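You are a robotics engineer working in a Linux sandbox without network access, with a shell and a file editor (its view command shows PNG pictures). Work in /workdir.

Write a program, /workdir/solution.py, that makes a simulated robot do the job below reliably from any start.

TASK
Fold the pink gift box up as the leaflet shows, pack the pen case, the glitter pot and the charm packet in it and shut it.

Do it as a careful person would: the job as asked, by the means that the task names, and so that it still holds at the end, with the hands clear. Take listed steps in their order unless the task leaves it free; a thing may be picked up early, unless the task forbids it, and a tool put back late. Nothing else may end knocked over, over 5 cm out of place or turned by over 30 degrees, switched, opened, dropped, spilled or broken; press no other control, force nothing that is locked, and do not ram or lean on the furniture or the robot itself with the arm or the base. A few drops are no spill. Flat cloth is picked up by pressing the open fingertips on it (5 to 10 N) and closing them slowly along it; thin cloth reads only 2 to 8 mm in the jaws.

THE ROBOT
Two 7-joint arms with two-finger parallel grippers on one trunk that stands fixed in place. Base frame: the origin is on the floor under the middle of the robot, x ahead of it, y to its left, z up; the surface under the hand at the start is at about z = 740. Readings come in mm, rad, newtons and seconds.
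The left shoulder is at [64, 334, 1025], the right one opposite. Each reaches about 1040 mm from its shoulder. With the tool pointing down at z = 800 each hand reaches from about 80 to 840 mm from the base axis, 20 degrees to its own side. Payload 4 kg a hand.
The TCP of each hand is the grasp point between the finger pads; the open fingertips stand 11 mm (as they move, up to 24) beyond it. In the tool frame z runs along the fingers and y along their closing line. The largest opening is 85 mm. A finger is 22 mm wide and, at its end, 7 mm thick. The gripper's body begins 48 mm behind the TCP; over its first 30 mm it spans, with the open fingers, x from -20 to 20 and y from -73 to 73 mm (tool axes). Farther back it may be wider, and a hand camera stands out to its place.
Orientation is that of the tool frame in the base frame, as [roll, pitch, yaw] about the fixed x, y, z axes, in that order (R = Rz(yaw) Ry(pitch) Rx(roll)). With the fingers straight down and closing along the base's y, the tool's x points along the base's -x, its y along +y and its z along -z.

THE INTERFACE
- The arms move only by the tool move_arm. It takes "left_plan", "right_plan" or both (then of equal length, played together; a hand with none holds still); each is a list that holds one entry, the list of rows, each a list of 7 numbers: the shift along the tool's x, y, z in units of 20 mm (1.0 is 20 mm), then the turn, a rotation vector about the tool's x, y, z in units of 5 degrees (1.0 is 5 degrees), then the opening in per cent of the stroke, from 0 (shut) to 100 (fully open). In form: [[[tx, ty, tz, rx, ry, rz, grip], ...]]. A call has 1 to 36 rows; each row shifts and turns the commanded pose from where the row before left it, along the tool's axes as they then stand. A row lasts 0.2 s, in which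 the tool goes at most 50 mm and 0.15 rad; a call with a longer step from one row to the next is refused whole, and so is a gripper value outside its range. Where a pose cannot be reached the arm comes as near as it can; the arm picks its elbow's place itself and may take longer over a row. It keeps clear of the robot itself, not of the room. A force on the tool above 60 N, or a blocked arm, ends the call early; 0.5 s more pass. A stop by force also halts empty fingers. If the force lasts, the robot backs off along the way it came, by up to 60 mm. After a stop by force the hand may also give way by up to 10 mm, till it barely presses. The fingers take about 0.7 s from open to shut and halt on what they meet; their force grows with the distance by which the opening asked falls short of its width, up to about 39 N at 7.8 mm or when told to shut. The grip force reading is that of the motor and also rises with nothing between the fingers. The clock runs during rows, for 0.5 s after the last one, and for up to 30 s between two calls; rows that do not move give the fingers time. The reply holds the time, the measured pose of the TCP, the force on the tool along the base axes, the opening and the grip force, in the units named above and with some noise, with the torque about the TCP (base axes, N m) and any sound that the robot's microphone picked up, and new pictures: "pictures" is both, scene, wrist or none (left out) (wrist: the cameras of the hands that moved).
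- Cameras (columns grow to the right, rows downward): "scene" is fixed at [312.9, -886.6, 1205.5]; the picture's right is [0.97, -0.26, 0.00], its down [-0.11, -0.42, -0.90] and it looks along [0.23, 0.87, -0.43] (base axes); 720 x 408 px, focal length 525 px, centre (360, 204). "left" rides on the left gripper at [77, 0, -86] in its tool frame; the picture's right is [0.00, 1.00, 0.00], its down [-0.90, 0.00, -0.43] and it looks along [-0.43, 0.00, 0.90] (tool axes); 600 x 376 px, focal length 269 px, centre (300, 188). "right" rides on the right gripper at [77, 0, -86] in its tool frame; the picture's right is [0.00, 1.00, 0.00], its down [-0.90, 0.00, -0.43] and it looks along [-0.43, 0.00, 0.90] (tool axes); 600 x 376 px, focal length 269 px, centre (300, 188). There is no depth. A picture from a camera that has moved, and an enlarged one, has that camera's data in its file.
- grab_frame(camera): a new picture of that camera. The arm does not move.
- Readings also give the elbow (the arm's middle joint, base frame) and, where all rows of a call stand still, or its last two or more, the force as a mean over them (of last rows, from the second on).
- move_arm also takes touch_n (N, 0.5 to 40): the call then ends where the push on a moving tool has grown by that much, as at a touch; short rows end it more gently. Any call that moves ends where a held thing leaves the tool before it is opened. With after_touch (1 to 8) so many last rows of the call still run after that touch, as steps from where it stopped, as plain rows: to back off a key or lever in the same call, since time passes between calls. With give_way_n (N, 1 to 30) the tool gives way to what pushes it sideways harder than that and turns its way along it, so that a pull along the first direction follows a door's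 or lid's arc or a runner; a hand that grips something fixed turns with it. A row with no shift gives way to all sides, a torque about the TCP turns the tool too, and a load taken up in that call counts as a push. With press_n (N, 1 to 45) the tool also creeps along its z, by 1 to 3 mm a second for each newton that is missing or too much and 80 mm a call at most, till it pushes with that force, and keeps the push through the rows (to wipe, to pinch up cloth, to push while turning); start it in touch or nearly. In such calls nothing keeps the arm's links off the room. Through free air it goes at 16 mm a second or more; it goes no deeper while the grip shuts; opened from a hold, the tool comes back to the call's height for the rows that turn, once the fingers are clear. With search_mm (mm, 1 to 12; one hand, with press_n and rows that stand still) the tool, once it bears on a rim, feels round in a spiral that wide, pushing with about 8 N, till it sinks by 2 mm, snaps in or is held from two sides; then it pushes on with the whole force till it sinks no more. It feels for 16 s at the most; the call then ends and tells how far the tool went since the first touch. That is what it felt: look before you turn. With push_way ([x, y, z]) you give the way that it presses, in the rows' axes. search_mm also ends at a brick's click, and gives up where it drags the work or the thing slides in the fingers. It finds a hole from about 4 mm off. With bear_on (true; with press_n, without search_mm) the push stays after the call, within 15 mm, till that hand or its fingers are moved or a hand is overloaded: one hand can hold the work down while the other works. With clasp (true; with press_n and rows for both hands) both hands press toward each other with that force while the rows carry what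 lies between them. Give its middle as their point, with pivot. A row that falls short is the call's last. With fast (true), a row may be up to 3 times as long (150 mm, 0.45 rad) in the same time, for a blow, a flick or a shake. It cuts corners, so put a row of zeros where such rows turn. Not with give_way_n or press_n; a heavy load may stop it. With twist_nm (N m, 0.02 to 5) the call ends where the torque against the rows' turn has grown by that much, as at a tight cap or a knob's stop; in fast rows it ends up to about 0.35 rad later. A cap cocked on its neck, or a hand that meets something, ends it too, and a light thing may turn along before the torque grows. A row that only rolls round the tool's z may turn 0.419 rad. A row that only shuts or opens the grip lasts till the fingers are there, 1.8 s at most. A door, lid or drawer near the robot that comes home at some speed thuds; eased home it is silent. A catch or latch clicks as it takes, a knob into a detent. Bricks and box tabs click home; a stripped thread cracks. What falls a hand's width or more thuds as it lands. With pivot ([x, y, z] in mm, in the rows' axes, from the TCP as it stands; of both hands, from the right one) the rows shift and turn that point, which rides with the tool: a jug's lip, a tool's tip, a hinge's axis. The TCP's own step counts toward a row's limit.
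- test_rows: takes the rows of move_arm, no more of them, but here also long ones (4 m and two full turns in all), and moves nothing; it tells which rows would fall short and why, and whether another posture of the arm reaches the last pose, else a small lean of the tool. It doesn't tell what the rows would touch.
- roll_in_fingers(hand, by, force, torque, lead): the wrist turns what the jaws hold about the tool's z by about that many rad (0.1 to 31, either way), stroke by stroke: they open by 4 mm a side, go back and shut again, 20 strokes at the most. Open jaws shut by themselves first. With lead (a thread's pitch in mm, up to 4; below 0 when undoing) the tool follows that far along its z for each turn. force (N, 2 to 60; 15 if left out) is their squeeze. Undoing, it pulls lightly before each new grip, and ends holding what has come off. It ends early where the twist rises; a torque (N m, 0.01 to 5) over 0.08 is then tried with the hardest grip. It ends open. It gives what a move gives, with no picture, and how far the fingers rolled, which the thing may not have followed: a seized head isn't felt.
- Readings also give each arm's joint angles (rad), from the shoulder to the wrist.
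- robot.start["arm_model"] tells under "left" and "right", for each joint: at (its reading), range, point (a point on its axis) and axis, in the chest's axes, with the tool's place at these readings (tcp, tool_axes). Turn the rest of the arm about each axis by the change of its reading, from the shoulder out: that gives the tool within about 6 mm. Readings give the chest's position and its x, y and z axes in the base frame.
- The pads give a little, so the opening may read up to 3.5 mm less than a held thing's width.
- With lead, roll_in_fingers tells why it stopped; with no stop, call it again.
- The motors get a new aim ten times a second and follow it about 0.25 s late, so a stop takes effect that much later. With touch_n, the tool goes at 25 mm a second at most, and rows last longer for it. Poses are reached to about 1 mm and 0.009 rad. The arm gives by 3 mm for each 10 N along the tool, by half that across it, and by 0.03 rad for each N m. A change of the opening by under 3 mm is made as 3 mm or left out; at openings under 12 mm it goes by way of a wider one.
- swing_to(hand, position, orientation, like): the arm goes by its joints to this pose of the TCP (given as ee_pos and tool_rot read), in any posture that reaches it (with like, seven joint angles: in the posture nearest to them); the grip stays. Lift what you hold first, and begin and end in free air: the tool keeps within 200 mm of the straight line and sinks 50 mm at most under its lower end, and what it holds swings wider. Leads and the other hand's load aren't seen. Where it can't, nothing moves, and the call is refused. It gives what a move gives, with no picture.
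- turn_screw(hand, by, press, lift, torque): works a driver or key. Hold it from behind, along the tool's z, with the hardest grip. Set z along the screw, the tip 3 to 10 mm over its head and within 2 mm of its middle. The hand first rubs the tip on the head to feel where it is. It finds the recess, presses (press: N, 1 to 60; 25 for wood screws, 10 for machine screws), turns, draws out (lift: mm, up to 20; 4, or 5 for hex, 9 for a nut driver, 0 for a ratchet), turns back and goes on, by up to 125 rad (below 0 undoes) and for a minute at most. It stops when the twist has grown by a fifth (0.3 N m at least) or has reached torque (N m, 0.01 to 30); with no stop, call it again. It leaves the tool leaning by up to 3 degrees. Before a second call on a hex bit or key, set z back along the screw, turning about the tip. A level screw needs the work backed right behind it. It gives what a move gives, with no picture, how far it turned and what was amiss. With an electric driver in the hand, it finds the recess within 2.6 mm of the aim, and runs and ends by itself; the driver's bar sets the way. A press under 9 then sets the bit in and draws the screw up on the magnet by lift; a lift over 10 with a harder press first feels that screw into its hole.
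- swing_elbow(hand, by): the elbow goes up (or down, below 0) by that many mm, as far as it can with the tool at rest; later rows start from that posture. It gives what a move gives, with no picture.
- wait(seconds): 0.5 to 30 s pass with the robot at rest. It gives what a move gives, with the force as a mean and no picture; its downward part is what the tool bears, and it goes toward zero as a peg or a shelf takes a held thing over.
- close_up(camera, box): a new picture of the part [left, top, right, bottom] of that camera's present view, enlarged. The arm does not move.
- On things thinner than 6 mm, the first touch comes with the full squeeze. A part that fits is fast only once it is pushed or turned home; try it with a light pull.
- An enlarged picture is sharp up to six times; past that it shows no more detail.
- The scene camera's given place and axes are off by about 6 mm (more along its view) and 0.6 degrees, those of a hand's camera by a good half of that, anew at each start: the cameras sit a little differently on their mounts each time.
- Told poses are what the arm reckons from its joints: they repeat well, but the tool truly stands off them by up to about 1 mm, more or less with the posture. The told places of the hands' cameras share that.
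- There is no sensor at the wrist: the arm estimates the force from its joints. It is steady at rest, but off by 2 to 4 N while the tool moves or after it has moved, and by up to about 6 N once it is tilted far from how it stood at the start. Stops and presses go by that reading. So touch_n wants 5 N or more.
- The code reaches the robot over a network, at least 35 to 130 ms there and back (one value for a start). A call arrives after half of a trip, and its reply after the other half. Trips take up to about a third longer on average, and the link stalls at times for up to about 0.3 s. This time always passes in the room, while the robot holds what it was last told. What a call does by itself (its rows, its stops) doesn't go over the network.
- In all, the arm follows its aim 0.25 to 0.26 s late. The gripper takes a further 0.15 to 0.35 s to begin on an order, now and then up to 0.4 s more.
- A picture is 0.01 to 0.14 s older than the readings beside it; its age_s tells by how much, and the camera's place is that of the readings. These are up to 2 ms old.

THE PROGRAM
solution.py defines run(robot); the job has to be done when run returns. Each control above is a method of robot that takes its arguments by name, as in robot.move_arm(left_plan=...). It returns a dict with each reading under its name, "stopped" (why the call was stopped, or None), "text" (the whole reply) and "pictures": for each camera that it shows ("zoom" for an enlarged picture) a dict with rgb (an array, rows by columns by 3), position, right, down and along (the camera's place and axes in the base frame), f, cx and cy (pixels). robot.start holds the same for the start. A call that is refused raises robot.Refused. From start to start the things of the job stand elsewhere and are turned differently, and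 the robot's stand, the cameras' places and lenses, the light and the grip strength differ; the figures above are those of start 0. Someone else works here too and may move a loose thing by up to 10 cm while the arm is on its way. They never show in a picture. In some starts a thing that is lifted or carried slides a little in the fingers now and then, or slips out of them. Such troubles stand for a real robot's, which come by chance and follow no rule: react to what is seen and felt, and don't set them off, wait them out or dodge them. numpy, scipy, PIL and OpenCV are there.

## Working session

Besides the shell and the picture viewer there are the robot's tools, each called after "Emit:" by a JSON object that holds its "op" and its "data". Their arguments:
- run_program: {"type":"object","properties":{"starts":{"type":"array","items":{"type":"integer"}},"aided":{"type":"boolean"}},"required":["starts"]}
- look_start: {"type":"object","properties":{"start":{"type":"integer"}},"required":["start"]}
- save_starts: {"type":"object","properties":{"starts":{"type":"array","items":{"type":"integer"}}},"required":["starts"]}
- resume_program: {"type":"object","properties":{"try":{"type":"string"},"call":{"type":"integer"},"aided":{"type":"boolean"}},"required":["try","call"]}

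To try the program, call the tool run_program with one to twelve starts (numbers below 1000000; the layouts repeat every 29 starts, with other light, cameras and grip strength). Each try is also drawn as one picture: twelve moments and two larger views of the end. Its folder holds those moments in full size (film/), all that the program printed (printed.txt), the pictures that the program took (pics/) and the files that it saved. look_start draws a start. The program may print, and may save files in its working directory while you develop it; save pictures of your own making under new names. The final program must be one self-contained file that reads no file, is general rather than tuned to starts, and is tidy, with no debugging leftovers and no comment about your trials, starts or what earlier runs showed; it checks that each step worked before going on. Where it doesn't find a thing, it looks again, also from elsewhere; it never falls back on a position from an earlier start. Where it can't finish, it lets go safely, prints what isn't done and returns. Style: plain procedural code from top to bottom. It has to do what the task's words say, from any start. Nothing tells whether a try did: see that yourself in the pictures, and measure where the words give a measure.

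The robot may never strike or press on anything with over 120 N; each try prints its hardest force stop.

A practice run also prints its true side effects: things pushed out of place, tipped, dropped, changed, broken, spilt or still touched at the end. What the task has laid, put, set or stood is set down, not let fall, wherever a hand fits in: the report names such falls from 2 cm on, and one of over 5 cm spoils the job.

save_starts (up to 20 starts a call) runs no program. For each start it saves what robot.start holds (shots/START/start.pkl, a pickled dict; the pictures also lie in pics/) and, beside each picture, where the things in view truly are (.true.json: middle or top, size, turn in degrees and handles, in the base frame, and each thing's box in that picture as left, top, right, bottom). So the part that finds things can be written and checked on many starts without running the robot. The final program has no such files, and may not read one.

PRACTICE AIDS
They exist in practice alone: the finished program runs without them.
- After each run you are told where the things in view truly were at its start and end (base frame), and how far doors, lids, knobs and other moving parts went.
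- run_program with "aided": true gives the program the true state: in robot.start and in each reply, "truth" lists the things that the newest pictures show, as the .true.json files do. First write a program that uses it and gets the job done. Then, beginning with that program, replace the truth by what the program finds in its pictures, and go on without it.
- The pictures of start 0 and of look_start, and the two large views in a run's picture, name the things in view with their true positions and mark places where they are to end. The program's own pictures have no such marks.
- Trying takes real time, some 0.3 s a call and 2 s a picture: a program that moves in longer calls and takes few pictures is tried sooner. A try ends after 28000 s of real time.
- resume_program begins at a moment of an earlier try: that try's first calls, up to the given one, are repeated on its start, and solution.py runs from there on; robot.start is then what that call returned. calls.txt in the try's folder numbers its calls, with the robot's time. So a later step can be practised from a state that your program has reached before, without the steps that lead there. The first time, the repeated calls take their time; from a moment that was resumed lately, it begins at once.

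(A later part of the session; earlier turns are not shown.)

```bash
cd /workdir && cat dev/hooks.py && cat dev/lg.sh && ls runs | tail -20
```

```text
# ======== dev hooks
import pickle as _pk, time as _tm
np.set_printoptions(precision=1,suppress=True,linewidth=200)
_T={}; _N=[0]; _K={}
import builtins as _b
def print(*a):
    with open('log.txt','a') as f: _b.print(*a,file=f)
def _truth(r):
    for e in r.get('truth',[]) or []: _T[e['name'].replace('pink gift box ','')]=e
_note=note
def note(reply):
    _truth(reply); _note(reply)
    for l in reply['text'].split('\n'):
        if l.startswith('heard') or 'reach' in l or 'short' in l: print('   TEXT',l[:200])
def take_views(hands):
    out=[]
    for hand in hands:
        r=robot.grab_frame(camera=NAME[hand]); _truth(r); out.append(make_view(r['pictures'][NAME[hand]],hand)); out[-1]['pic']=r['pictures'][NAME[hand]]
    return out
def _save(kind,views,**k):
    _N[0]+=1
    _pk.dump(dict(kind=kind,pics=[({**v['pic'],'rgb':cv2.imencode('.png',v['pic']['rgb'])[1]},v['hand']) for v in views if 'pic' in v],box=dict(box),mount={h:m.copy() for h,m in mount.items()},T=dict(_T),**k),open(f'v{_N[0]:03d}.pkl','wb'))
_short=lambda k:''.join(w[0] for w in k.split()).upper() if ' ' in k else k
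_fit_box=fit_box
def fit_box(views,calibrate=False):
    _save('box',views,calibrate=calibrate); ok=_fit_box(views,calibrate); tb=true_box(_T) if _T else None
    s=f"  v{_N[0]} t={reading['t']:.0f} n={len(views)} {'ok' if ok else 'BAD'} ({box['x']:.0f},{box['y']:.0f},{box['yaw']:.1f})"
    if tb:
        s+=' err '+str(np.array([box[k]-tb[k] for k in('x','y','yaw')]))
    for k in PANELS:
        now=(box.get(k,0),tb.get(k,0) if tb else 0)
        if max(abs(np.array(now)-_K.get(k,(0,0))))>2.5: s+=f" {_short(k)}={now[0]:.0f}"+(f"/{now[1]:.0f}" if tb else ''); _K[k]=now
    print(s)
    if calibrate: print('   mount',mount[1].round(2).tolist(),mount[-1].round(2).tolist())
    return ok
_spot=spot_item
def spot_item(name,near,reach,views):
    _save('item',views,name=name,near=near,reach=reach); r=_spot(name,near,reach,views)
    s=f"  v{_N[0]} {name} "+(f"({r['x']:.0f},{r['y']:.0f},{r['yaw']:.0f})" if r else 'NONE')
    if r and name in _T: t=_T[name]; s+=f" err {r['x']-t['centre'][0]:.1f} {r['y']-t['centre'][1]:.1f} {(r['yaw']-t['yaw']+45)%90-45:.1f} z={t['centre'][2]:.0f} tilt={t['tilt']}"
    print(s); return r
def _wrap(n,show=False):
    f=globals()[n]
    def g(*a,**k):
        r=f(*a,**k)
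        if show: print(f'   {n} ->',np.round(r,1))
        else: print(f"   {n} done t={reading['t']:.0f}",_angles())
        return r
    globals()[n]=g
_A={}
def _angles():
    ch={_short(k):e['now'] for k,e in _T.items() if 'now' in e and abs(e['now']-_A.get(_short(k),0))>2}; _A.update(ch); return ch
for n in('bite','table_edge','clear_lane'): _wrap(n,True)
for n in('raise_front','roll_inner_wall','press_tabs'): _wrap(n)
_attempt=attempt
def attempt(what,step,*a):
    print('==',what,[round(float(x)) if not isinstance(x,str) else x for x in a]); _attempt(what,step,*a)
# scene snapshots and true state during chosen steps
_W=[None,0]
def _snap(tag):
    r=robot.grab_frame(camera='scene'); p=r['pictures']['scene']; T={}
    for e in r.get('truth',[]) or []: T[e['name'].replace('pink gift box ','')]=e
    _T.update(T); _W[1]+=1
    c=project(make_view(p),place(box,[[20,0,70]]))[0].astype(int); im=np.pad(p['rgb'],((150,150),(150,150),(0,0)))[c[1]+150-85:c[1]+150+65,c[0]+150-110:c[0]+150+110]
    cv2.imwrite(f's{_W[1]:02d}.png',cv2.resize(im[...,::-1],None,fx=1.8,fy=1.8,interpolation=cv2.INTER_CUBIC))
    b=T.get('pink gift box'); pos=(*(local(box,b['centre'])[:2]).round(0),round(b['yaw']+90-box['yaw'])) if b else ''
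    print(f"   s{_W[1]} {tag} t={reading['t']:.0f}",*pos,_angles(),'F',force(1).round(0),force(-1).round(0))
import sys as _sys
_mh=move_hands
def move_hands(paths,**k):
    f=_sys._getframe(1)
    if f.f_code.co_name=='move': f=f.f_back
    try: _mh(paths,**k)
    finally:
        if f.f_code.co_name in _SNAP: _snap(f'{f.f_code.co_name}:{f.f_lineno-f.f_code.co_firstlineno}')
_SNAP=('shut_lid','push_lid_up')
_pick=pick
def pick(name,hand):
    r=_pick(name,hand); print('   gripped',name,round(opening(hand),1),'lean',r); return r
# lg.sh run-prefix [grep pattern]
for d in /workdir/runs/$1*; do echo "#### $(basename $d)"; if [ -n "$2" ]; then grep -E "$2" $d/log.txt; else cat $d/log.txt; fi | cut -c1-200; done
033_start12
034_start12
035_start12
036_start12
037_start12
038_start12
039_start12
040_start12
041_start1
041_start9
042_start0
042_start6
042_start9
043_start0
043_start2
043_start3
043_start5
043_start6
043_start7
043_start9
```

```bash
cd /workdir && cat src/p2.py
```

```text
# ---------------------------------------------------------------- seeing

def make_view(picture, hand=None):
    """A picture's camera data, and which of its pixels have which of the job's colours.

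    Its "evidence" is positive on the thing sought, at first the box, and negative on the ground."""
    rgb = cv2.GaussianBlur(picture["rgb"].astype(np.float32), (0, 0), 0.7)
    red, green, blue = cv2.split(rgb)
    r = (red - green) / (red + green + 20)
    b = (blue - green) / (blue + green + 20)
    lit = (np.maximum(red, green) > 60) | (np.abs(r) > 0.05)
    table = lit & (r > -0.15) & (r < -0.005) & (b > -0.17) & (b < 0.03)
    bluish = np.median((b - r)[table]) + 0.07 if table.any() else 0.1
    teal = (r < -0.15) & (b > -0.12) | lit & (r < -0.04) & (b - r > bluish)
    table &= ~teal
    pink = lit & (r > 0.015) & (b > -0.03 - 0.3 * r) & (b < 0.6 * r + 0.02)
    return {
        "hand": hand,
        "mount": mount.get(hand, np.zeros(6)),
        "position": np.array(picture["position"]),
        "axes": np.array([picture["right"], picture["down"], picture["along"]]),
        "f": picture["f"],
        "centre": np.array([picture["cx"], picture["cy"]]) - 0.5,
        "lit": lit,
        "tint": np.dstack([r, b]),
        "colour": rgb - rgb.mean(axis=2, keepdims=True),
        "table": table,
        "pink": pink,
        "evidence": pink.astype(np.float32) - table,
        "teal": teal,
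        "purple": (r > 0.015) & (b > np.where(lit, 0.05, 0.2)) & (b > 0.9 * r),
        "yellow": lit & (r > -0.005) & (b < -0.04 - 0.6 * r),
    }


def project(view, points):
    axes = Rotation.from_rotvec(view["mount"][3:], degrees=True).as_matrix() @ view["axes"]
    seen = (points - view["position"]) @ axes.T - view["mount"][:3]
    return view["centre"] + view["f"] * seen[..., :2] / np.maximum(seen[..., 2:], 20.0)


def sample(image, pixels):
    """The image's values at rows of pixel positions; zero outside it."""
    return cv2.remap(image.astype(np.float32), np.float32(pixels), None, cv2.INTER_LINEAR)


def silhouette(view, solids):
    mask = np.zeros(view["pink"].shape, np.uint8)
    for solid in solids:
        hull = cv2.convexHull(np.int32(np.round(16 * project(view, solid))))
        cv2.fillConvexPoly(mask, hull, 1, shift=4)
    return mask


def outline_points(view, solids):
    """Points along the solids' joint outline, as blends of their corners, and the outward normals."""
    corners = project(view, np.vstack(solids))
    blends, normals, first = [], [], 0
    for solid in solids:
        own = corners[first:first + len(solid)]
        hull = first + cv2.convexHull(np.float32(own), returnPoints=False).ravel()
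        for i, j in zip(hull, np.roll(hull, -1)):
            edge = corners[j] - corners[i]
            count = min(int(np.linalg.norm(edge) / 3 + 0.5), 100)
            for share in (np.arange(count) + 0.5) / max(count, 1):
                blend = np.zeros(len(corners))
                blend[[i, j]] = 1 - share, share
                blends.append(blend)
                normals.append(unit(np.array([edge[1], -edge[0]])))
        first += len(solid)
    blends, normals = np.reshape(blends, (-1, len(corners))), np.reshape(normals, (-1, 2))
    if len(blends):
        beside = [blends @ corners + offset * normals for offset in (2.5, 5, 8)]
        free = sample(1 - silhouette(view, solids), beside).min(axis=0) > 0.9
        blends, normals = blends[free], normals[free]
    return blends, normals


def match_edges(view, solids, reach):
    """Seek the picture's edge within `reach` pixels of each outline point.

    Gives the points that found one, their normals, the edges' places along those normals, and
    how many points the picture bears out and contradicts where they lie now."""
    blends, normals = outline_points(view, solids)
    if not len(blends):
        return blends, normals, np.zeros(0), 0, 0
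    pixels = blends @ project(view, np.vstack(solids))

    def across(image, offsets):
        return sample(view[image], pixels[:, None] + np.atleast_2d(offsets)[..., None] * normals[:, None])

    offsets = np.arange(-reach - 3, reach + 3.1, 0.5)
    profile = across("evidence", offsets)
    sums = np.cumsum(profile, axis=1)
    inside = (sums[:, 5:-7] + profile[:, :-12] - sums[:, :-12]) / 6
    outside = (sums[:, 12:] - sums[:, 6:-6]) / 6
    offsets = offsets[6:-6]
    strength = np.where((inside > 0.2) & (outside < -0.5), inside - outside - 0.02 * np.abs(offsets), -9)
    found = strength.max(axis=1) > -9
    edges = offsets[strength.argmax(axis=1)]

    # The edge lies where the colour has changed halfway.
    colours = across("colour", edges[:, None] + np.arange(-4.75, 5, 0.5))
    colours -= colours[:, -3:].mean(axis=1, keepdims=True)
    change = colours[:, :3].mean(axis=1, keepdims=True)
    shares = np.sum(colours * change, axis=2) / (np.sum(change ** 2, axis=2) + 1e-6)
    edges += np.clip(0.5 * np.clip(shares, 0, 1).sum(axis=1) - 5, -2.5, 2.5)

    within, beyond = across("evidence", [-3.5, 3.5]).T
    goes_on = (beyond > 0.6) & (np.abs(np.diff(across("tint", [-3.5, 3.5]), axis=1)).sum(axis=(1, 2)) < 0.03)
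    agreed, denied = np.sum((within > 0.2) & (beyond < -0.5)), np.sum((within < -0.5) | goes_on)
    return blends[found], normals[found], ((pixels * normals).sum(axis=1) + edges)[found], agreed, denied


def fit(state, spreads, shape, views, calibrate=False):
    """Adjust the state's entries named in `spreads` till the shape's outline lies on the pictures'.

    With `calibrate`, the hand cameras' mounts are adjusted as well. Gives the new state, the
    views, and each view's counts of outline points borne out and contradicted."""
    def unpack(x):
        trial = {**state, **{key: state[key] + spreads[key] * x[i] for i, key in enumerate(spreads)}}
        mounts = dict(zip(BOTH, x[len(spreads):].reshape(-1, 6) * [3.0, 3.0, 6.0, 0.4, 0.4, 0.4]))
        seen = [{**view, "mount": mounts.get(view["hand"], view["mount"])} for view in views]
        return trial, seen, [place(trial, solid) for solid in shape(trial)]

    def misfit(x):
        _, seen, solids = unpack(x)
        corners = np.vstack(solids)
        gaps = [((blends @ project(view, corners)) * normals).sum(axis=1) - targets
                for view, (blends, normals, targets, _, _) in zip(seen, matches)]
        return np.concatenate([0.6 * np.arcsinh(np.concatenate(gaps) / 0.7), x])

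    x = np.zeros(len(spreads) + 12 * calibrate)
    for reach in (14, 8, 4, 3):
        _, seen, solids = unpack(x)
        matches = [match_edges(view, solids, reach) for view in seen]
        x = least_squares(misfit, x, max_nfev=12).x
    return *unpack(x)[:2], np.array([match[3:] for match in matches])


def scan(state, layers, reach, pitch, turns):
    """The place, on a grid around the state's, at which the layers' points gather the most evidence.

    A layer is a view, a map of it and points in the thing's own frame."""
    steps = np.arange(-reach, reach + 1, pitch)
    shifts = np.array([[(dx, dy, 0.0)] for dx in steps for dy in steps])
    best, best_score = state, -np.inf
    for yaw in state["yaw"] + np.array(turns, float):
        scores = sum(sample(image, project(view, place({**state, "yaw": yaw}, points) + shifts)).mean(axis=1)
                     for view, image, points in layers)
        if scores.max() > best_score:
            dx, dy, _ = shifts[scores.argmax(), 0]
            best, best_score = {**state, "x": state["x"] + dx, "y": state["y"] + dy, "yaw": yaw}, scores.max()
    return best


def scan_box(views, reach, turns):
    points = np.vstack([mix * solid[:len(solid) // 2] + (1 - mix) * solid.mean(axis=0)
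                        for solid in box_solids(box) for mix in (0.4, 0.85)])
    box.update(scan(box, [(view, view["evidence"], points) for view in views], reach, 10, turns))


def scan_creases(views, ranges):
    """Set the named creases to those of their angles at which the box covers the pictures' pink best."""
    def score(angles):
        solids = [place(box, solid) for solid in box_solids({**box, **dict(zip(ranges, angles))})]
        cover = sum(np.sum(view["evidence"][silhouette(view, solids) > 0]) for view in views)
        return cover - 0.5 * sum(abs(angle - box.get(name, 0.0)) for name, angle in zip(ranges, angles))

    box.update(zip(ranges, map(float, max(itertools.product(*ranges.values()), key=score))))


def fit_box(views, calibrate=False):
    """Refine the box's place and its bent creases; tells whether the pictures bear the result out."""
    spreads = {"x": 20.0, "y": 20.0, "yaw": 10.0, **{name: 3.0 for name in PANELS if box.get(name)}}
    state, views, counts = fit(box, spreads, box_solids, views, calibrate)
    agreed, denied = counts.T
    if agreed.sum() < 50 or np.any(denied > 0.25 * agreed + 10):
        return False
    box.update(state)
    for view in views:
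        mount[view["hand"]][:] = view["mount"]
    return True


def locate_box(views):
    """Find the box where it was, or else near by, and the creases in doubt; tells whether that worked."""
    before = dict(box)
    for searches in (0, 2):
        for _ in range(max(searches, 1)):
            if searches:
                scan_box(views, 120, range(-40, 41, 4))
            for ranges in doubts:
                scan_creases(views, ranges)
        if fit_box(views):
            doubts.clear()
            return True
        box.clear()
        box.update(before)
    return False


def item_view(view, colour):
    """The view with evidence for a small thing, which may lie on the table or in the box.

    Labels and glare leave parts of such a thing without its colour, so those count a little."""
    covered = silhouette(view, [place(box, solid) for solid in box_solids(box)])
    margin = np.ones((9, 9))
    card, redness = view["pink"] & (cv2.dilate(covered, margin) > 0), view["tint"][..., 0]
    if card.any():
        card &= redness > 0.45 * np.median(redness[card])
    ground = card | view["table"] & (cv2.erode(covered, margin) == 0)
    evidence = np.select([view[colour], ground, ~view["lit"]], [1.0, -1.0, -0.55], 0.4)
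    rival = np.any([view[other] for other, _ in ITEMS.values() if other != colour], axis=0)
    return {**view, "ground": ground, "rival": rival, "evidence": evidence.astype(np.float32)}


def item_likeness(name, state, views):
    """How well the pictures show a thing of the item's colour and size lying free here; 0 if they don't."""
    colour, corners = ITEMS[name]
    counts = np.zeros(8)
    for view in views:
        inside, near, far = (silhouette(view, [place(state, corners + np.sign(corners) * [grown, grown, 0])]) > 0
                             for grown in (0, 5, 16))
        around = far & ~near
        counts += [np.sum(inside & mask) for mask in (True, view[colour], view["rival"], view["evidence"] > 0)] \
            + [np.sum(around & mask) for mask in (True, view[colour], view["ground"], view["evidence"] < 0)]
    area, coloured, rival, filled, border, spilt, ground, free = counts
    if coloured > max(0.05 * area, rival, 6 * spilt) and filled > 0.55 * area and min(free, 2 * ground) > 0.65 * border:
        return filled / area + ground / border - 3 * spilt / coloured
    return 0.0


def patches(view, colour, largest):
    """The area and the place on the table of each patch of that colour, up to the largest area."""
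    _, _, stats, centres = cv2.connectedComponentsWithStats(view[colour].astype(np.uint8))
    rays = np.c_[(centres - view["centre"]) / view["f"], np.ones(len(centres))] @ view["axes"]
    depths = (TABLE + 15 - view["position"][2]) / np.minimum(rays[:, 2], -0.05)
    areas = stats[:, cv2.CC_STAT_AREA] * (depths / view["f"]) ** 2 / np.maximum(-rays[:, 2], 0.05)
    places = view["position"] + depths[:, None] * rays
    return [(area, x, y) for area, (x, y, _) in zip(areas[1:], places[1:]) if 60 < area < largest]


def spot_item(name, near, reach, views):
    """The item's place within `reach` of a given one, or None if the pictures don't show it."""
    colour, corners = ITEMS[name]
    length, width, height = corners.max(axis=0)
    is_round = len(corners) > 8
    rim = np.array([heading(angle) for angle in range(0, 360, 15)])
    if not is_round:
        rim /= np.abs(rim).max(axis=1, keepdims=True)
    inside = np.vstack([rim * [length - inset, width - inset, 0] + height * Z for inset in (2.5, 9)])
    around = rim * [length + 9, width + 9, 0] + height / 2 * Z
    views = [item_view(view, colour) for view in views]
    layers = [(view, view["evidence"] - 1.4 * view["rival"], inside) for view in views]
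    layers += [(view, view["ground"], around) for view in views]
    turns = [0] if is_round else range(-90, 90, 5) if length > width else range(-45, 45, 9)
    spreads = {"x": 10.0, "y": 10.0} if is_round else {"x": 10.0, "y": 10.0, "yaw": 8.0}
    candidates = [(area, x, y) for view in views for area, x, y in patches(view, colour, 12 * length * width)
                  if np.hypot(x - near["x"], y - near["y"]) < reach]
    best, best_likeness = None, 0.0
    for _, x, y in sorted(candidates, reverse=True)[:8]:
        state = scan({**near, "x": x, "y": y}, layers, length, 4, turns)
        state = fit(state, spreads, lambda _: [corners], views)[0]
        likeness = item_likeness(name, state, views)
        if likeness > best_likeness:
            best, best_likeness = state, likeness
    return best


def table_edge(views):
    """The x of the table's front edge before the box."""
    ahead = box["x"] - np.arange(100.0, 400.0, 2.0)
    lanes = np.array([[(x, box["y"] + dy, TABLE) for x in ahead] for dy in range(-200, 201, 20)])
    green = np.max([sample(view["table"], project(view, lanes)) for view in views], axis=0) > 0.5
    green = cv2.erode(green.astype(np.uint8), np.ones((1, 5)))
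    ends = [ahead[np.flatnonzero(lane)[-1]] - 4 for lane in green if lane.any()]
    if len(ends) < 5:
        raise Trouble("the table's edge is not to be seen")
    return np.median(ends)
```

```bash
cd /workdir && bash dev/lg.sh 043_start2 "^   s|shut" ; bash dev/lg.sh 043_start7 "^   s|shut"; ls runs/043_start2
```

```text
#### 043_start2
   s1 push_lid_up:5 t=653 -0.0 -0.0 0 {'WT': 80.4, 'LLW': 90.2, 'BW': 24.5, 'LF': 52.8, 'RLW': 94.7} F [ 2.  1. 25.] [1. 0. 1.]
   s2 push_lid_up:6 t=659 -0.0 -0.0 0 {'BW': 90.6, 'lid': 10.3} F [-1.  2. 25.] [ 1. -0.  1.]
== shut the lid []
   s3 push_lid_up:5 t=832 -1.0 -0.0 0 {'BW': 42.2, 'lid': 0.1} F [ 2.  0. 22.] [ 1. -1.  1.]
   s4 push_lid_up:6 t=836 -1.0 -0.0 0 {'BW': 84.5, 'lid': 5.1} F [ 1.  0. 21.] [0. 0. 0.]
   s5 shut_lid:8 t=839 -1.0 -0.0 0 {'BW': 90.6, 'lid': 31.3} F [ 2. -0. 21.] [ 0. -0.  2.]
   s6 shut_lid:10 t=842 -22.0 1.0 -2 {'lid': 21.3} F [2. 2. 1.] [-0. -0.  1.]
   s7 shut_lid:11 t=846 -22.0 0.0 -2 {'lid': 57.6} F [2. 2. 1.] [-0. -0.  4.]
   s8 shut_lid:12 t=848 -22.0 1.0 -2 {'LF': 102.9} F [-1. -2.  1.] [ 2. -0.  5.]
   s9 shut_lid:13 t=851 -23.0 1.0 -2 {'BW': 87.8, 'lid': 49.8, 'LF': 77.4} F [-0.  2.  3.] [-1. -0.  1.]
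   s10 shut_lid:15 t=853 -23.0 1.0 -2 {} F [-0.  2.  2.] [1. 1. 0.]
   s11 shut_lid:16 t=857 -23.0 1.0 -2 {'BW': 73.2, 'lid': 36.7, 'LF': 56.5} F [0. 1. 2.] [1. 1. 1.]
   s12 shut_lid:17 t=858 -23.0 1.0 -2 {} F [2. 2. 4.] [1. 1. 1.]
   s13 shut_lid:18 t=862 -25.0 1.0 -2 {} F [1. 1. 1.] [1. 0. 1.]
   s14 shut_lid:19 t=864 -25.0 1.0 -3 {'LF': 67.2} F [1. 2. 2.] [1. 1. 1.]
   s15 shut_lid:20 t=866 -25.0 1.0 -3 {'BW': 63.4, 'lid': 49.3, 'LF': 84.0} F [1. 1. 5.] [1. 1. 1.]
   s16 shut_lid:22 t=878 -25.0 1.0 -3 {'BW': 68.6, 'lid': 42.2, 'LF': 56.5} F [2. 2. 2.] [1. 1. 1.]
   s17 shut_lid:23 t=882 -25.0 1.0 -3 {'BW': 49.5, 'lid': 28.6} F [2. 2. 2.] [-0.  0.  0.]
shut the lid: not right yet
   s18 push_lid_up:5 t=931 -1.0 1.0 0 {} F [-1.  1. 24.] [-0. -0. -0.]
   s19 push_lid_up:6 t=935 -1.0 1.0 0 {'BW': 65.1, 'lid': 33.1} F [-1.  1. 23.] [-0.  0.  0.]
   s20 shut_lid:8 t=938 -1.0 1.0 0 {'BW': 82.2, 'lid': 42.8} F [-1.  1. 24.] [ 1. -1.  0.]
   s21 shut_lid:10 t=941 -1.0 1.0 0 {} F [1. 1. 1.] [ 1. -1.  0.]
   s22 shut_lid:11 t=945 -1.0 1.0 0 {'BW': 90.6, 'lid': 66.6} F [1. 2. 1.] [ 0. -1.  4.]
   s23 shut_lid:12 t=947 -0.0 1.0 0 {'LF': 65.5} F [1. 0. 5.] [ 0. -1.  2.]
   s24 shut_lid:13 t=950 -0.0 1.0 0 {} F [2. 1. 5.] [0. 0. 1.]
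   s25 shut_lid:15 t=951 -0.0 1.0 0 {} F [1. 1. 4.] [1. 1. 0.]
   s26 shut_lid:16 t=955 -0.0 1.0 0 {'lid': 69.2, 'LF': 113.5} F [-4.  1.  2.] [3. 1. 0.]
   s27 shut_lid:17 t=957 -0.0 1.0 0 {'lid': 77.1, 'LF': 107.7} F [-1.  1.  4.] [3. 0. 0.]
   s28 shut_lid:18 t=960 -17.0 1.0 0 {'BW': 69.6, 'lid': 45.7, 'LF': 62.0} F [1. 0. 1.] [-0.  0. -0.]
   s29 shut_lid:19 t=963 -17.0 1.0 0 {} F [-1.  0.  3.] [-0.  0. -0.]
   s30 shut_lid:20 t=965 -17.0 1.0 0 {'lid': 48.5, 'LF': 79.6} F [1. 1. 3.] [ 1. -0. -0.]
   s31 shut_lid:22 t=977 -19.0 1.0 0 {'BW': 67.5, 'LF': 62.0} F [ 1. -0.  1.] [-0. -0. -0.]
   s32 shut_lid:23 t=981 -19.0 1.0 0 {'BW': 50.5, 'lid': 42.4} F [ 2. -1.  0.] [ 0. -0. -1.]
shut the lid: not right yet
   s33 push_lid_up:5 t=1030 -9.0 0.0 0 {} F [ 1.  0. 23.] [ 0. -1. -1.]
   s34 push_lid_up:6 t=1033 -9.0 0.0 0 {'BW': 54.2} F [ 1.  0. 23.] [ 1. -0. -0.]
   s35 shut_lid:8 t=1036 -9.0 0.0 0 {'BW': 69.2, 'lid': 56.1} F [ 1.  1. 23.] [1. 0. 2.]
   s36 shut_lid:10 t=1039 -9.0 0.0 0 {} F [-0.  1. -0.] [1. 0. 1.]
   s37 shut_lid:11 t=1043 -10.0 0.0 0 {'BW': 84.8, 'lid': 71.5, 'RLW': 91.0} F [1. 1. 2.] [-1. -2.  1.]
   s38 shut_lid:12 t=1045 -7.0 1.0 -1 {'LBE': 90.9, 'LF': 69.1, 'RBE': 90.6} F [1. 0. 1.] [-1. -1.  0.]
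   s39 shut_lid:13 t=1048 -7.0 1.0 -1 {} F [1. 0. 1.] [-0.  1.  0.]
   s40 shut_lid:15 t=1049 -7.0 1.0 -1 {} F [1. 1. 1.] [0. 1. 0.]
   s41 shut_lid:16 t=1053 -5.0 0.0 -1 {'LF': 115.3} F [-4. -0.  3.] [3. 1. 0.]
   s42 shut_lid:17 t=1055 -4.0 0.0 0 {'lid': 79.3, 'LF': 109.6} F [-1.  0.  2.] [2. 0. 1.]
   s43 shut_lid:18 t=1058 -20.0 1.0 -1 {'BW': 67.7, 'lid': 47.5, 'LF': 64.8} F [1. 0. 1.] [0. 0. 0.]
   s44 shut_lid:19 t=1061 -20.0 1.0 -1 {} F [0. 0. 1.] [0. 0. 0.]
   s45 shut_lid:20 t=1063 -20.0 1.0 -1 {'lid': 50.0, 'LF': 79.3} F [0. 2. 4.] [1. 0. 0.]
   s46 shut_lid:22 t=1075 -21.0 1.0 -1 {'LF': 64.8} F [ 2. -1.  1.] [0. 0. 0.]
   s47 shut_lid:23 t=1079 -21.0 1.0 -1 {'BW': 51.0, 'lid': 44.7} F [ 2. -1.  1.] [-1. -0. -1.]
shut the lid: not right yet
Not done: could not shut the lid
#### 043_start7
   s1 push_lid_up:5 t=649 0.0 -0.0 0 {'RLW': 93.8, 'BW': 27.3, 'LF': 52.2, 'LLW': 90.1} F [ 0. -1. 20.] [-1. -0. -1.]
   s2 push_lid_up:6 t=655 0.0 -0.0 0 {'lid': 11.5, 'BW': 90.6} F [-0. -1. 20.] [2. 1. 1.]
== shut the lid []
   s3 push_lid_up:5 t=842 0.0 -0.0 0 {'lid': 0.2, 'BW': 43.1} F [ 1. -1. 21.] [-1. -0. -0.]
   s4 push_lid_up:6 t=846 0.0 -0.0 0 {'lid': 5.3, 'BW': 85.4} F [-0. -1. 22.] [ 1. -1. -0.]
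   s5 shut_lid:8 t=849 0.0 -0.0 0 {'lid': 32.0, 'BW': 90.6} F [-0. -3. 22.] [ 1. -0.  2.]
   s6 shut_lid:10 t=852 -21.0 1.0 -2 {'lid': 22.2} F [ 1. -0.  0.] [ 0. -0.  1.]
   s7 shut_lid:11 t=856 -22.0 1.0 -2 {'lid': 57.7} F [ 1. -0. -0.] [-1. -1.  4.]
   s8 shut_lid:12 t=858 -22.0 1.0 -2 {'LF': 101.8} F [-2. -2. -1.] [ 1. -1.  7.]
   s9 shut_lid:13 t=861 -21.0 2.0 -2 {'lid': 49.6, 'BW': 88.4, 'LF': 75.2} F [0. 0. 2.] [-1. -0.  1.]
   s10 shut_lid:15 t=863 -21.0 2.0 -2 {} F [0. 0. 1.] [-0. -1.  1.]
   s11 shut_lid:16 t=867 -17.0 2.0 -2 {'lid': 38.5, 'BW': 74.9, 'LF': 55.6} F [-0. -0.  0.] [ 0. -1.  1.]
   s12 shut_lid:17 t=868 -17.0 2.0 -2 {} F [1. 0. 2.] [-0. -1.  1.]
   s13 shut_lid:18 t=872 -20.0 3.0 -3 {} F [1. 1. 0.] [-0. -1.  1.]
   s14 shut_lid:19 t=874 -20.0 3.0 -3 {'LF': 61.4} F [ 1. -1.  1.] [ 0. -1.  1.]
   s15 shut_lid:20 t=876 -20.0 2.0 -3 {'lid': 48.6, 'BW': 66.6, 'LF': 81.0} F [-1.  1.  4.] [-0. -1.  0.]
   s16 shut_lid:22 t=888 -20.0 2.0 -3 {'lid': 43.0, 'BW': 70.3, 'LF': 55.6} F [ 2. -1. -1.] [ 0. -1.  1.]
   s17 shut_lid:23 t=892 -20.0 2.0 -3 {'lid': 29.3, 'BW': 50.6} F [ 2. -1. -1.] [-1.  0. -1.]
shut the lid: not right yet
   s18 push_lid_up:5 t=941 -1.0 -1.0 0 {'BW': 47.6} F [ 1.  0. 23.] [-2.  1.  1.]
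   s19 push_lid_up:6 t=945 -1.0 -1.0 0 {'lid': 33.3, 'BW': 64.8} F [ 0.  0. 22.] [-1.  1. -0.]
   s20 shut_lid:8 t=948 -1.0 -1.0 0 {'lid': 42.8, 'BW': 82.1} F [ 0.  0. 22.] [-1. -0.  1.]
   s21 shut_lid:10 t=951 -1.0 -1.0 0 {} F [ 0. -0. -1.] [-1.  0.  1.]
   s22 shut_lid:11 t=955 -1.0 -1.0 0 {'lid': 66.9, 'BW': 90.6} F [ 0.  0. -1.] [-1. -1.  2.]
   s23 shut_lid:12 t=957 -0.0 -1.0 0 {'LF': 62.5} F [0. 1. 2.] [-2. -1.  1.]
   s24 shut_lid:13 t=960 -0.0 -1.0 0 {} F [0. 1. 2.] [ 0. -0.  2.]
   s25 shut_lid:15 t=962 -0.0 -1.0 0 {} F [0. 1. 2.] [-0. -1.  1.]
   s26 shut_lid:16 t=966 -0.0 -1.0 0 {'lid': 69.8, 'BW': 88.4, 'LF': 111.6} F [-4.  1.  2.] [ 3. -1.  1.]
   s27 shut_lid:17 t=968 -0.0 -1.0 0 {'lid': 77.4, 'LF': 106.0} F [-2. -0.  1.] [ 2. -1.  1.]
   s28 shut_lid:18 t=971 -17.0 0.0 0 {'lid': 46.6, 'BW': 69.0, 'LF': 61.0} F [ 3.  0. -1.] [-1. -1.  1.]
   s29 shut_lid:19 t=973 -17.0 0.0 0 {} F [ 1. -0.  1.] [-1. -1.  1.]
   s30 shut_lid:20 t=976 -17.0 0.0 0 {'lid': 48.8, 'LF': 76.6} F [-0. -1.  3.] [ 1. -1.  1.]
   s31 shut_lid:22 t=988 -18.0 0.0 0 {'LF': 61.0} F [ 2. -0. -0.] [-1. -1.  1.]
   s32 shut_lid:23 t=991 -18.0 0.0 0 {'lid': 42.8, 'BW': 50.7} F [ 2. -0. -0.] [-1. -1.  0.]
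shut the lid: not right yet
   s33 push_lid_up:5 t=1040 -6.0 0.0 0 {} F [ 0.  0. 23.] [-1.  1. -0.]
   s34 push_lid_up:6 t=1044 -6.0 0.0 0 {'BW': 55.1} F [ 0.  1. 23.] [ 1. -0. -0.]
   s35 shut_lid:8 t=1046 -6.0 0.0 0 {'lid': 56.5, 'BW': 70.0} F [ 0.  1. 24.] [0. 0. 2.]
   s36 shut_lid:10 t=1050 -6.0 0.0 0 {} F [ 0.  1. -1.] [0. 1. 1.]
   s37 shut_lid:11 t=1053 -7.0 0.0 0 {'RBE': 91.7, 'lid': 72.4, 'BW': 85.0} F [ 0. -1. -1.] [-2. -1.  2.]
   s38 shut_lid:12 t=1056 -6.0 0.0 0 {'LF': 66.7} F [-0. -0.  0.] [-2. -1.  2.]
   s39 shut_lid:13 t=1059 -6.0 0.0 0 {} F [-0.  0.  1.] [-1.  1.  2.]
   s40 shut_lid:15 t=1060 -6.0 0.0 0 {} F [0. 0. 1.] [ 1. -0.  0.]
   s41 shut_lid:16 t=1064 -4.0 -1.0 0 {'LF': 114.0} F [-3.  1.  1.] [ 4. -0.  0.]
   s42 shut_lid:17 t=1066 -4.0 -1.0 0 {'lid': 79.3, 'LF': 107.2} F [-1.  0.  1.] [2. 0. 0.]
   s43 shut_lid:18 t=1069 -19.0 1.0 -1 {'lid': 47.0, 'BW': 68.4, 'LF': 64.0} F [ 0. -0.  0.] [1. 0. 0.]
   s44 shut_lid:19 t=1072 -19.0 1.0 -1 {} F [ 1.  1. -0.] [ 1. -0.  0.]
   s45 shut_lid:20 t=1074 -19.0 1.0 -1 {'LF': 80.3} F [-1. -0.  2.] [2. 0. 0.]
   s46 shut_lid:22 t=1086 -20.0 0.0 -1 {'LF': 64.0} F [ 0. -2. -0.] [ 1. -0.  0.]
   s47 shut_lid:23 t=1090 -20.0 0.0 -1 {'lid': 44.7, 'BW': 50.9} F [ 1. -2. -0.] [-1.  1. -1.]
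shut the lid: not right yet
Not done: could not shut the lid
calls.txt
film
film.png
log.txt
pics
printed.txt
s01.png
s02.png
s03.png
s04.png
s05.png
s06.png
s07.png
s08.png
s09.png
s10.png
s11.png
s12.png
s13.png
s14.png
s15.png
s16.png
s17.png
s18.png
s19.png
s20.png
s21.png
s22.png
s23.png
s24.png
s25.png
s26.png
s27.png
s28.png
s29.png
s30.png
s31.png
s32.png
s33.png
s34.png
s35.png
s36.png
s37.png
s38.png
s39.png
s40.png
s41.png
s42.png
s43.png
s44.png
s45.png
s46.png
s47.png
solution.py
v001.pkl
v002.pkl
v003.pkl
v004.pkl
v005.pkl
v006.pkl
v007.pkl
v008.pkl
v009.pkl
v010.pkl
v011.pkl
v012.pkl
v013.pkl
v014.pkl
v015.pkl
v016.pkl
v017.pkl
v018.pkl
v019.pkl
v020.pkl
v021.pkl
v022.pkl
v023.pkl
v024.pkl
v025.pkl
v026.pkl
v027.pkl
v028.pkl
v029.pkl
v030.pkl
v031.pkl
v032.pkl
v033.pkl
v034.pkl
v035.pkl
v036.pkl
v037.pkl
v038.pkl
v039.pkl
v040.pkl
v041.pkl
v042.pkl
v043.pkl
v044.pkl
```

```bash
cd /workdir && cat dev/mont.py && python3 dev/mont.py 4 1 runs/043_start2/s0[5-9].png runs/043_start2/s1[0-1].png runs/043_start2/s2[2-3].png runs/043_start2/s2[6-8].png
```

```text
import sys,cv2,numpy as np
# usage: mont.py cols scale files...
cols=int(sys.argv[1]); sc=float(sys.argv[2]); ims=[cv2.imread(f) for f in sys.argv[3:]]
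W=max(i.shape[1] for i in ims); H=max(i.shape[0] for i in ims)
out=[]
for f,i in zip(sys.argv[3:],ims):
    c=np.zeros((H,W,3),np.uint8); c[:i.shape[0],:i.shape[1]]=i
    c=cv2.resize(c,None,fx=sc,fy=sc,interpolation=cv2.INTER_AREA if sc<1 else cv2.INTER_CUBIC)
    cv2.putText(c,f.split('/')[-1][:-4],(3,14),0,0.5,(0,255,255),1); out.append(c)
while len(out)%cols: out.append(out[0]*0)
cv2.imwrite('/workdir/pics/a.png',np.vstack([np.hstack(out[i:i+cols]) for i in range(0,len(out),cols)]))
```

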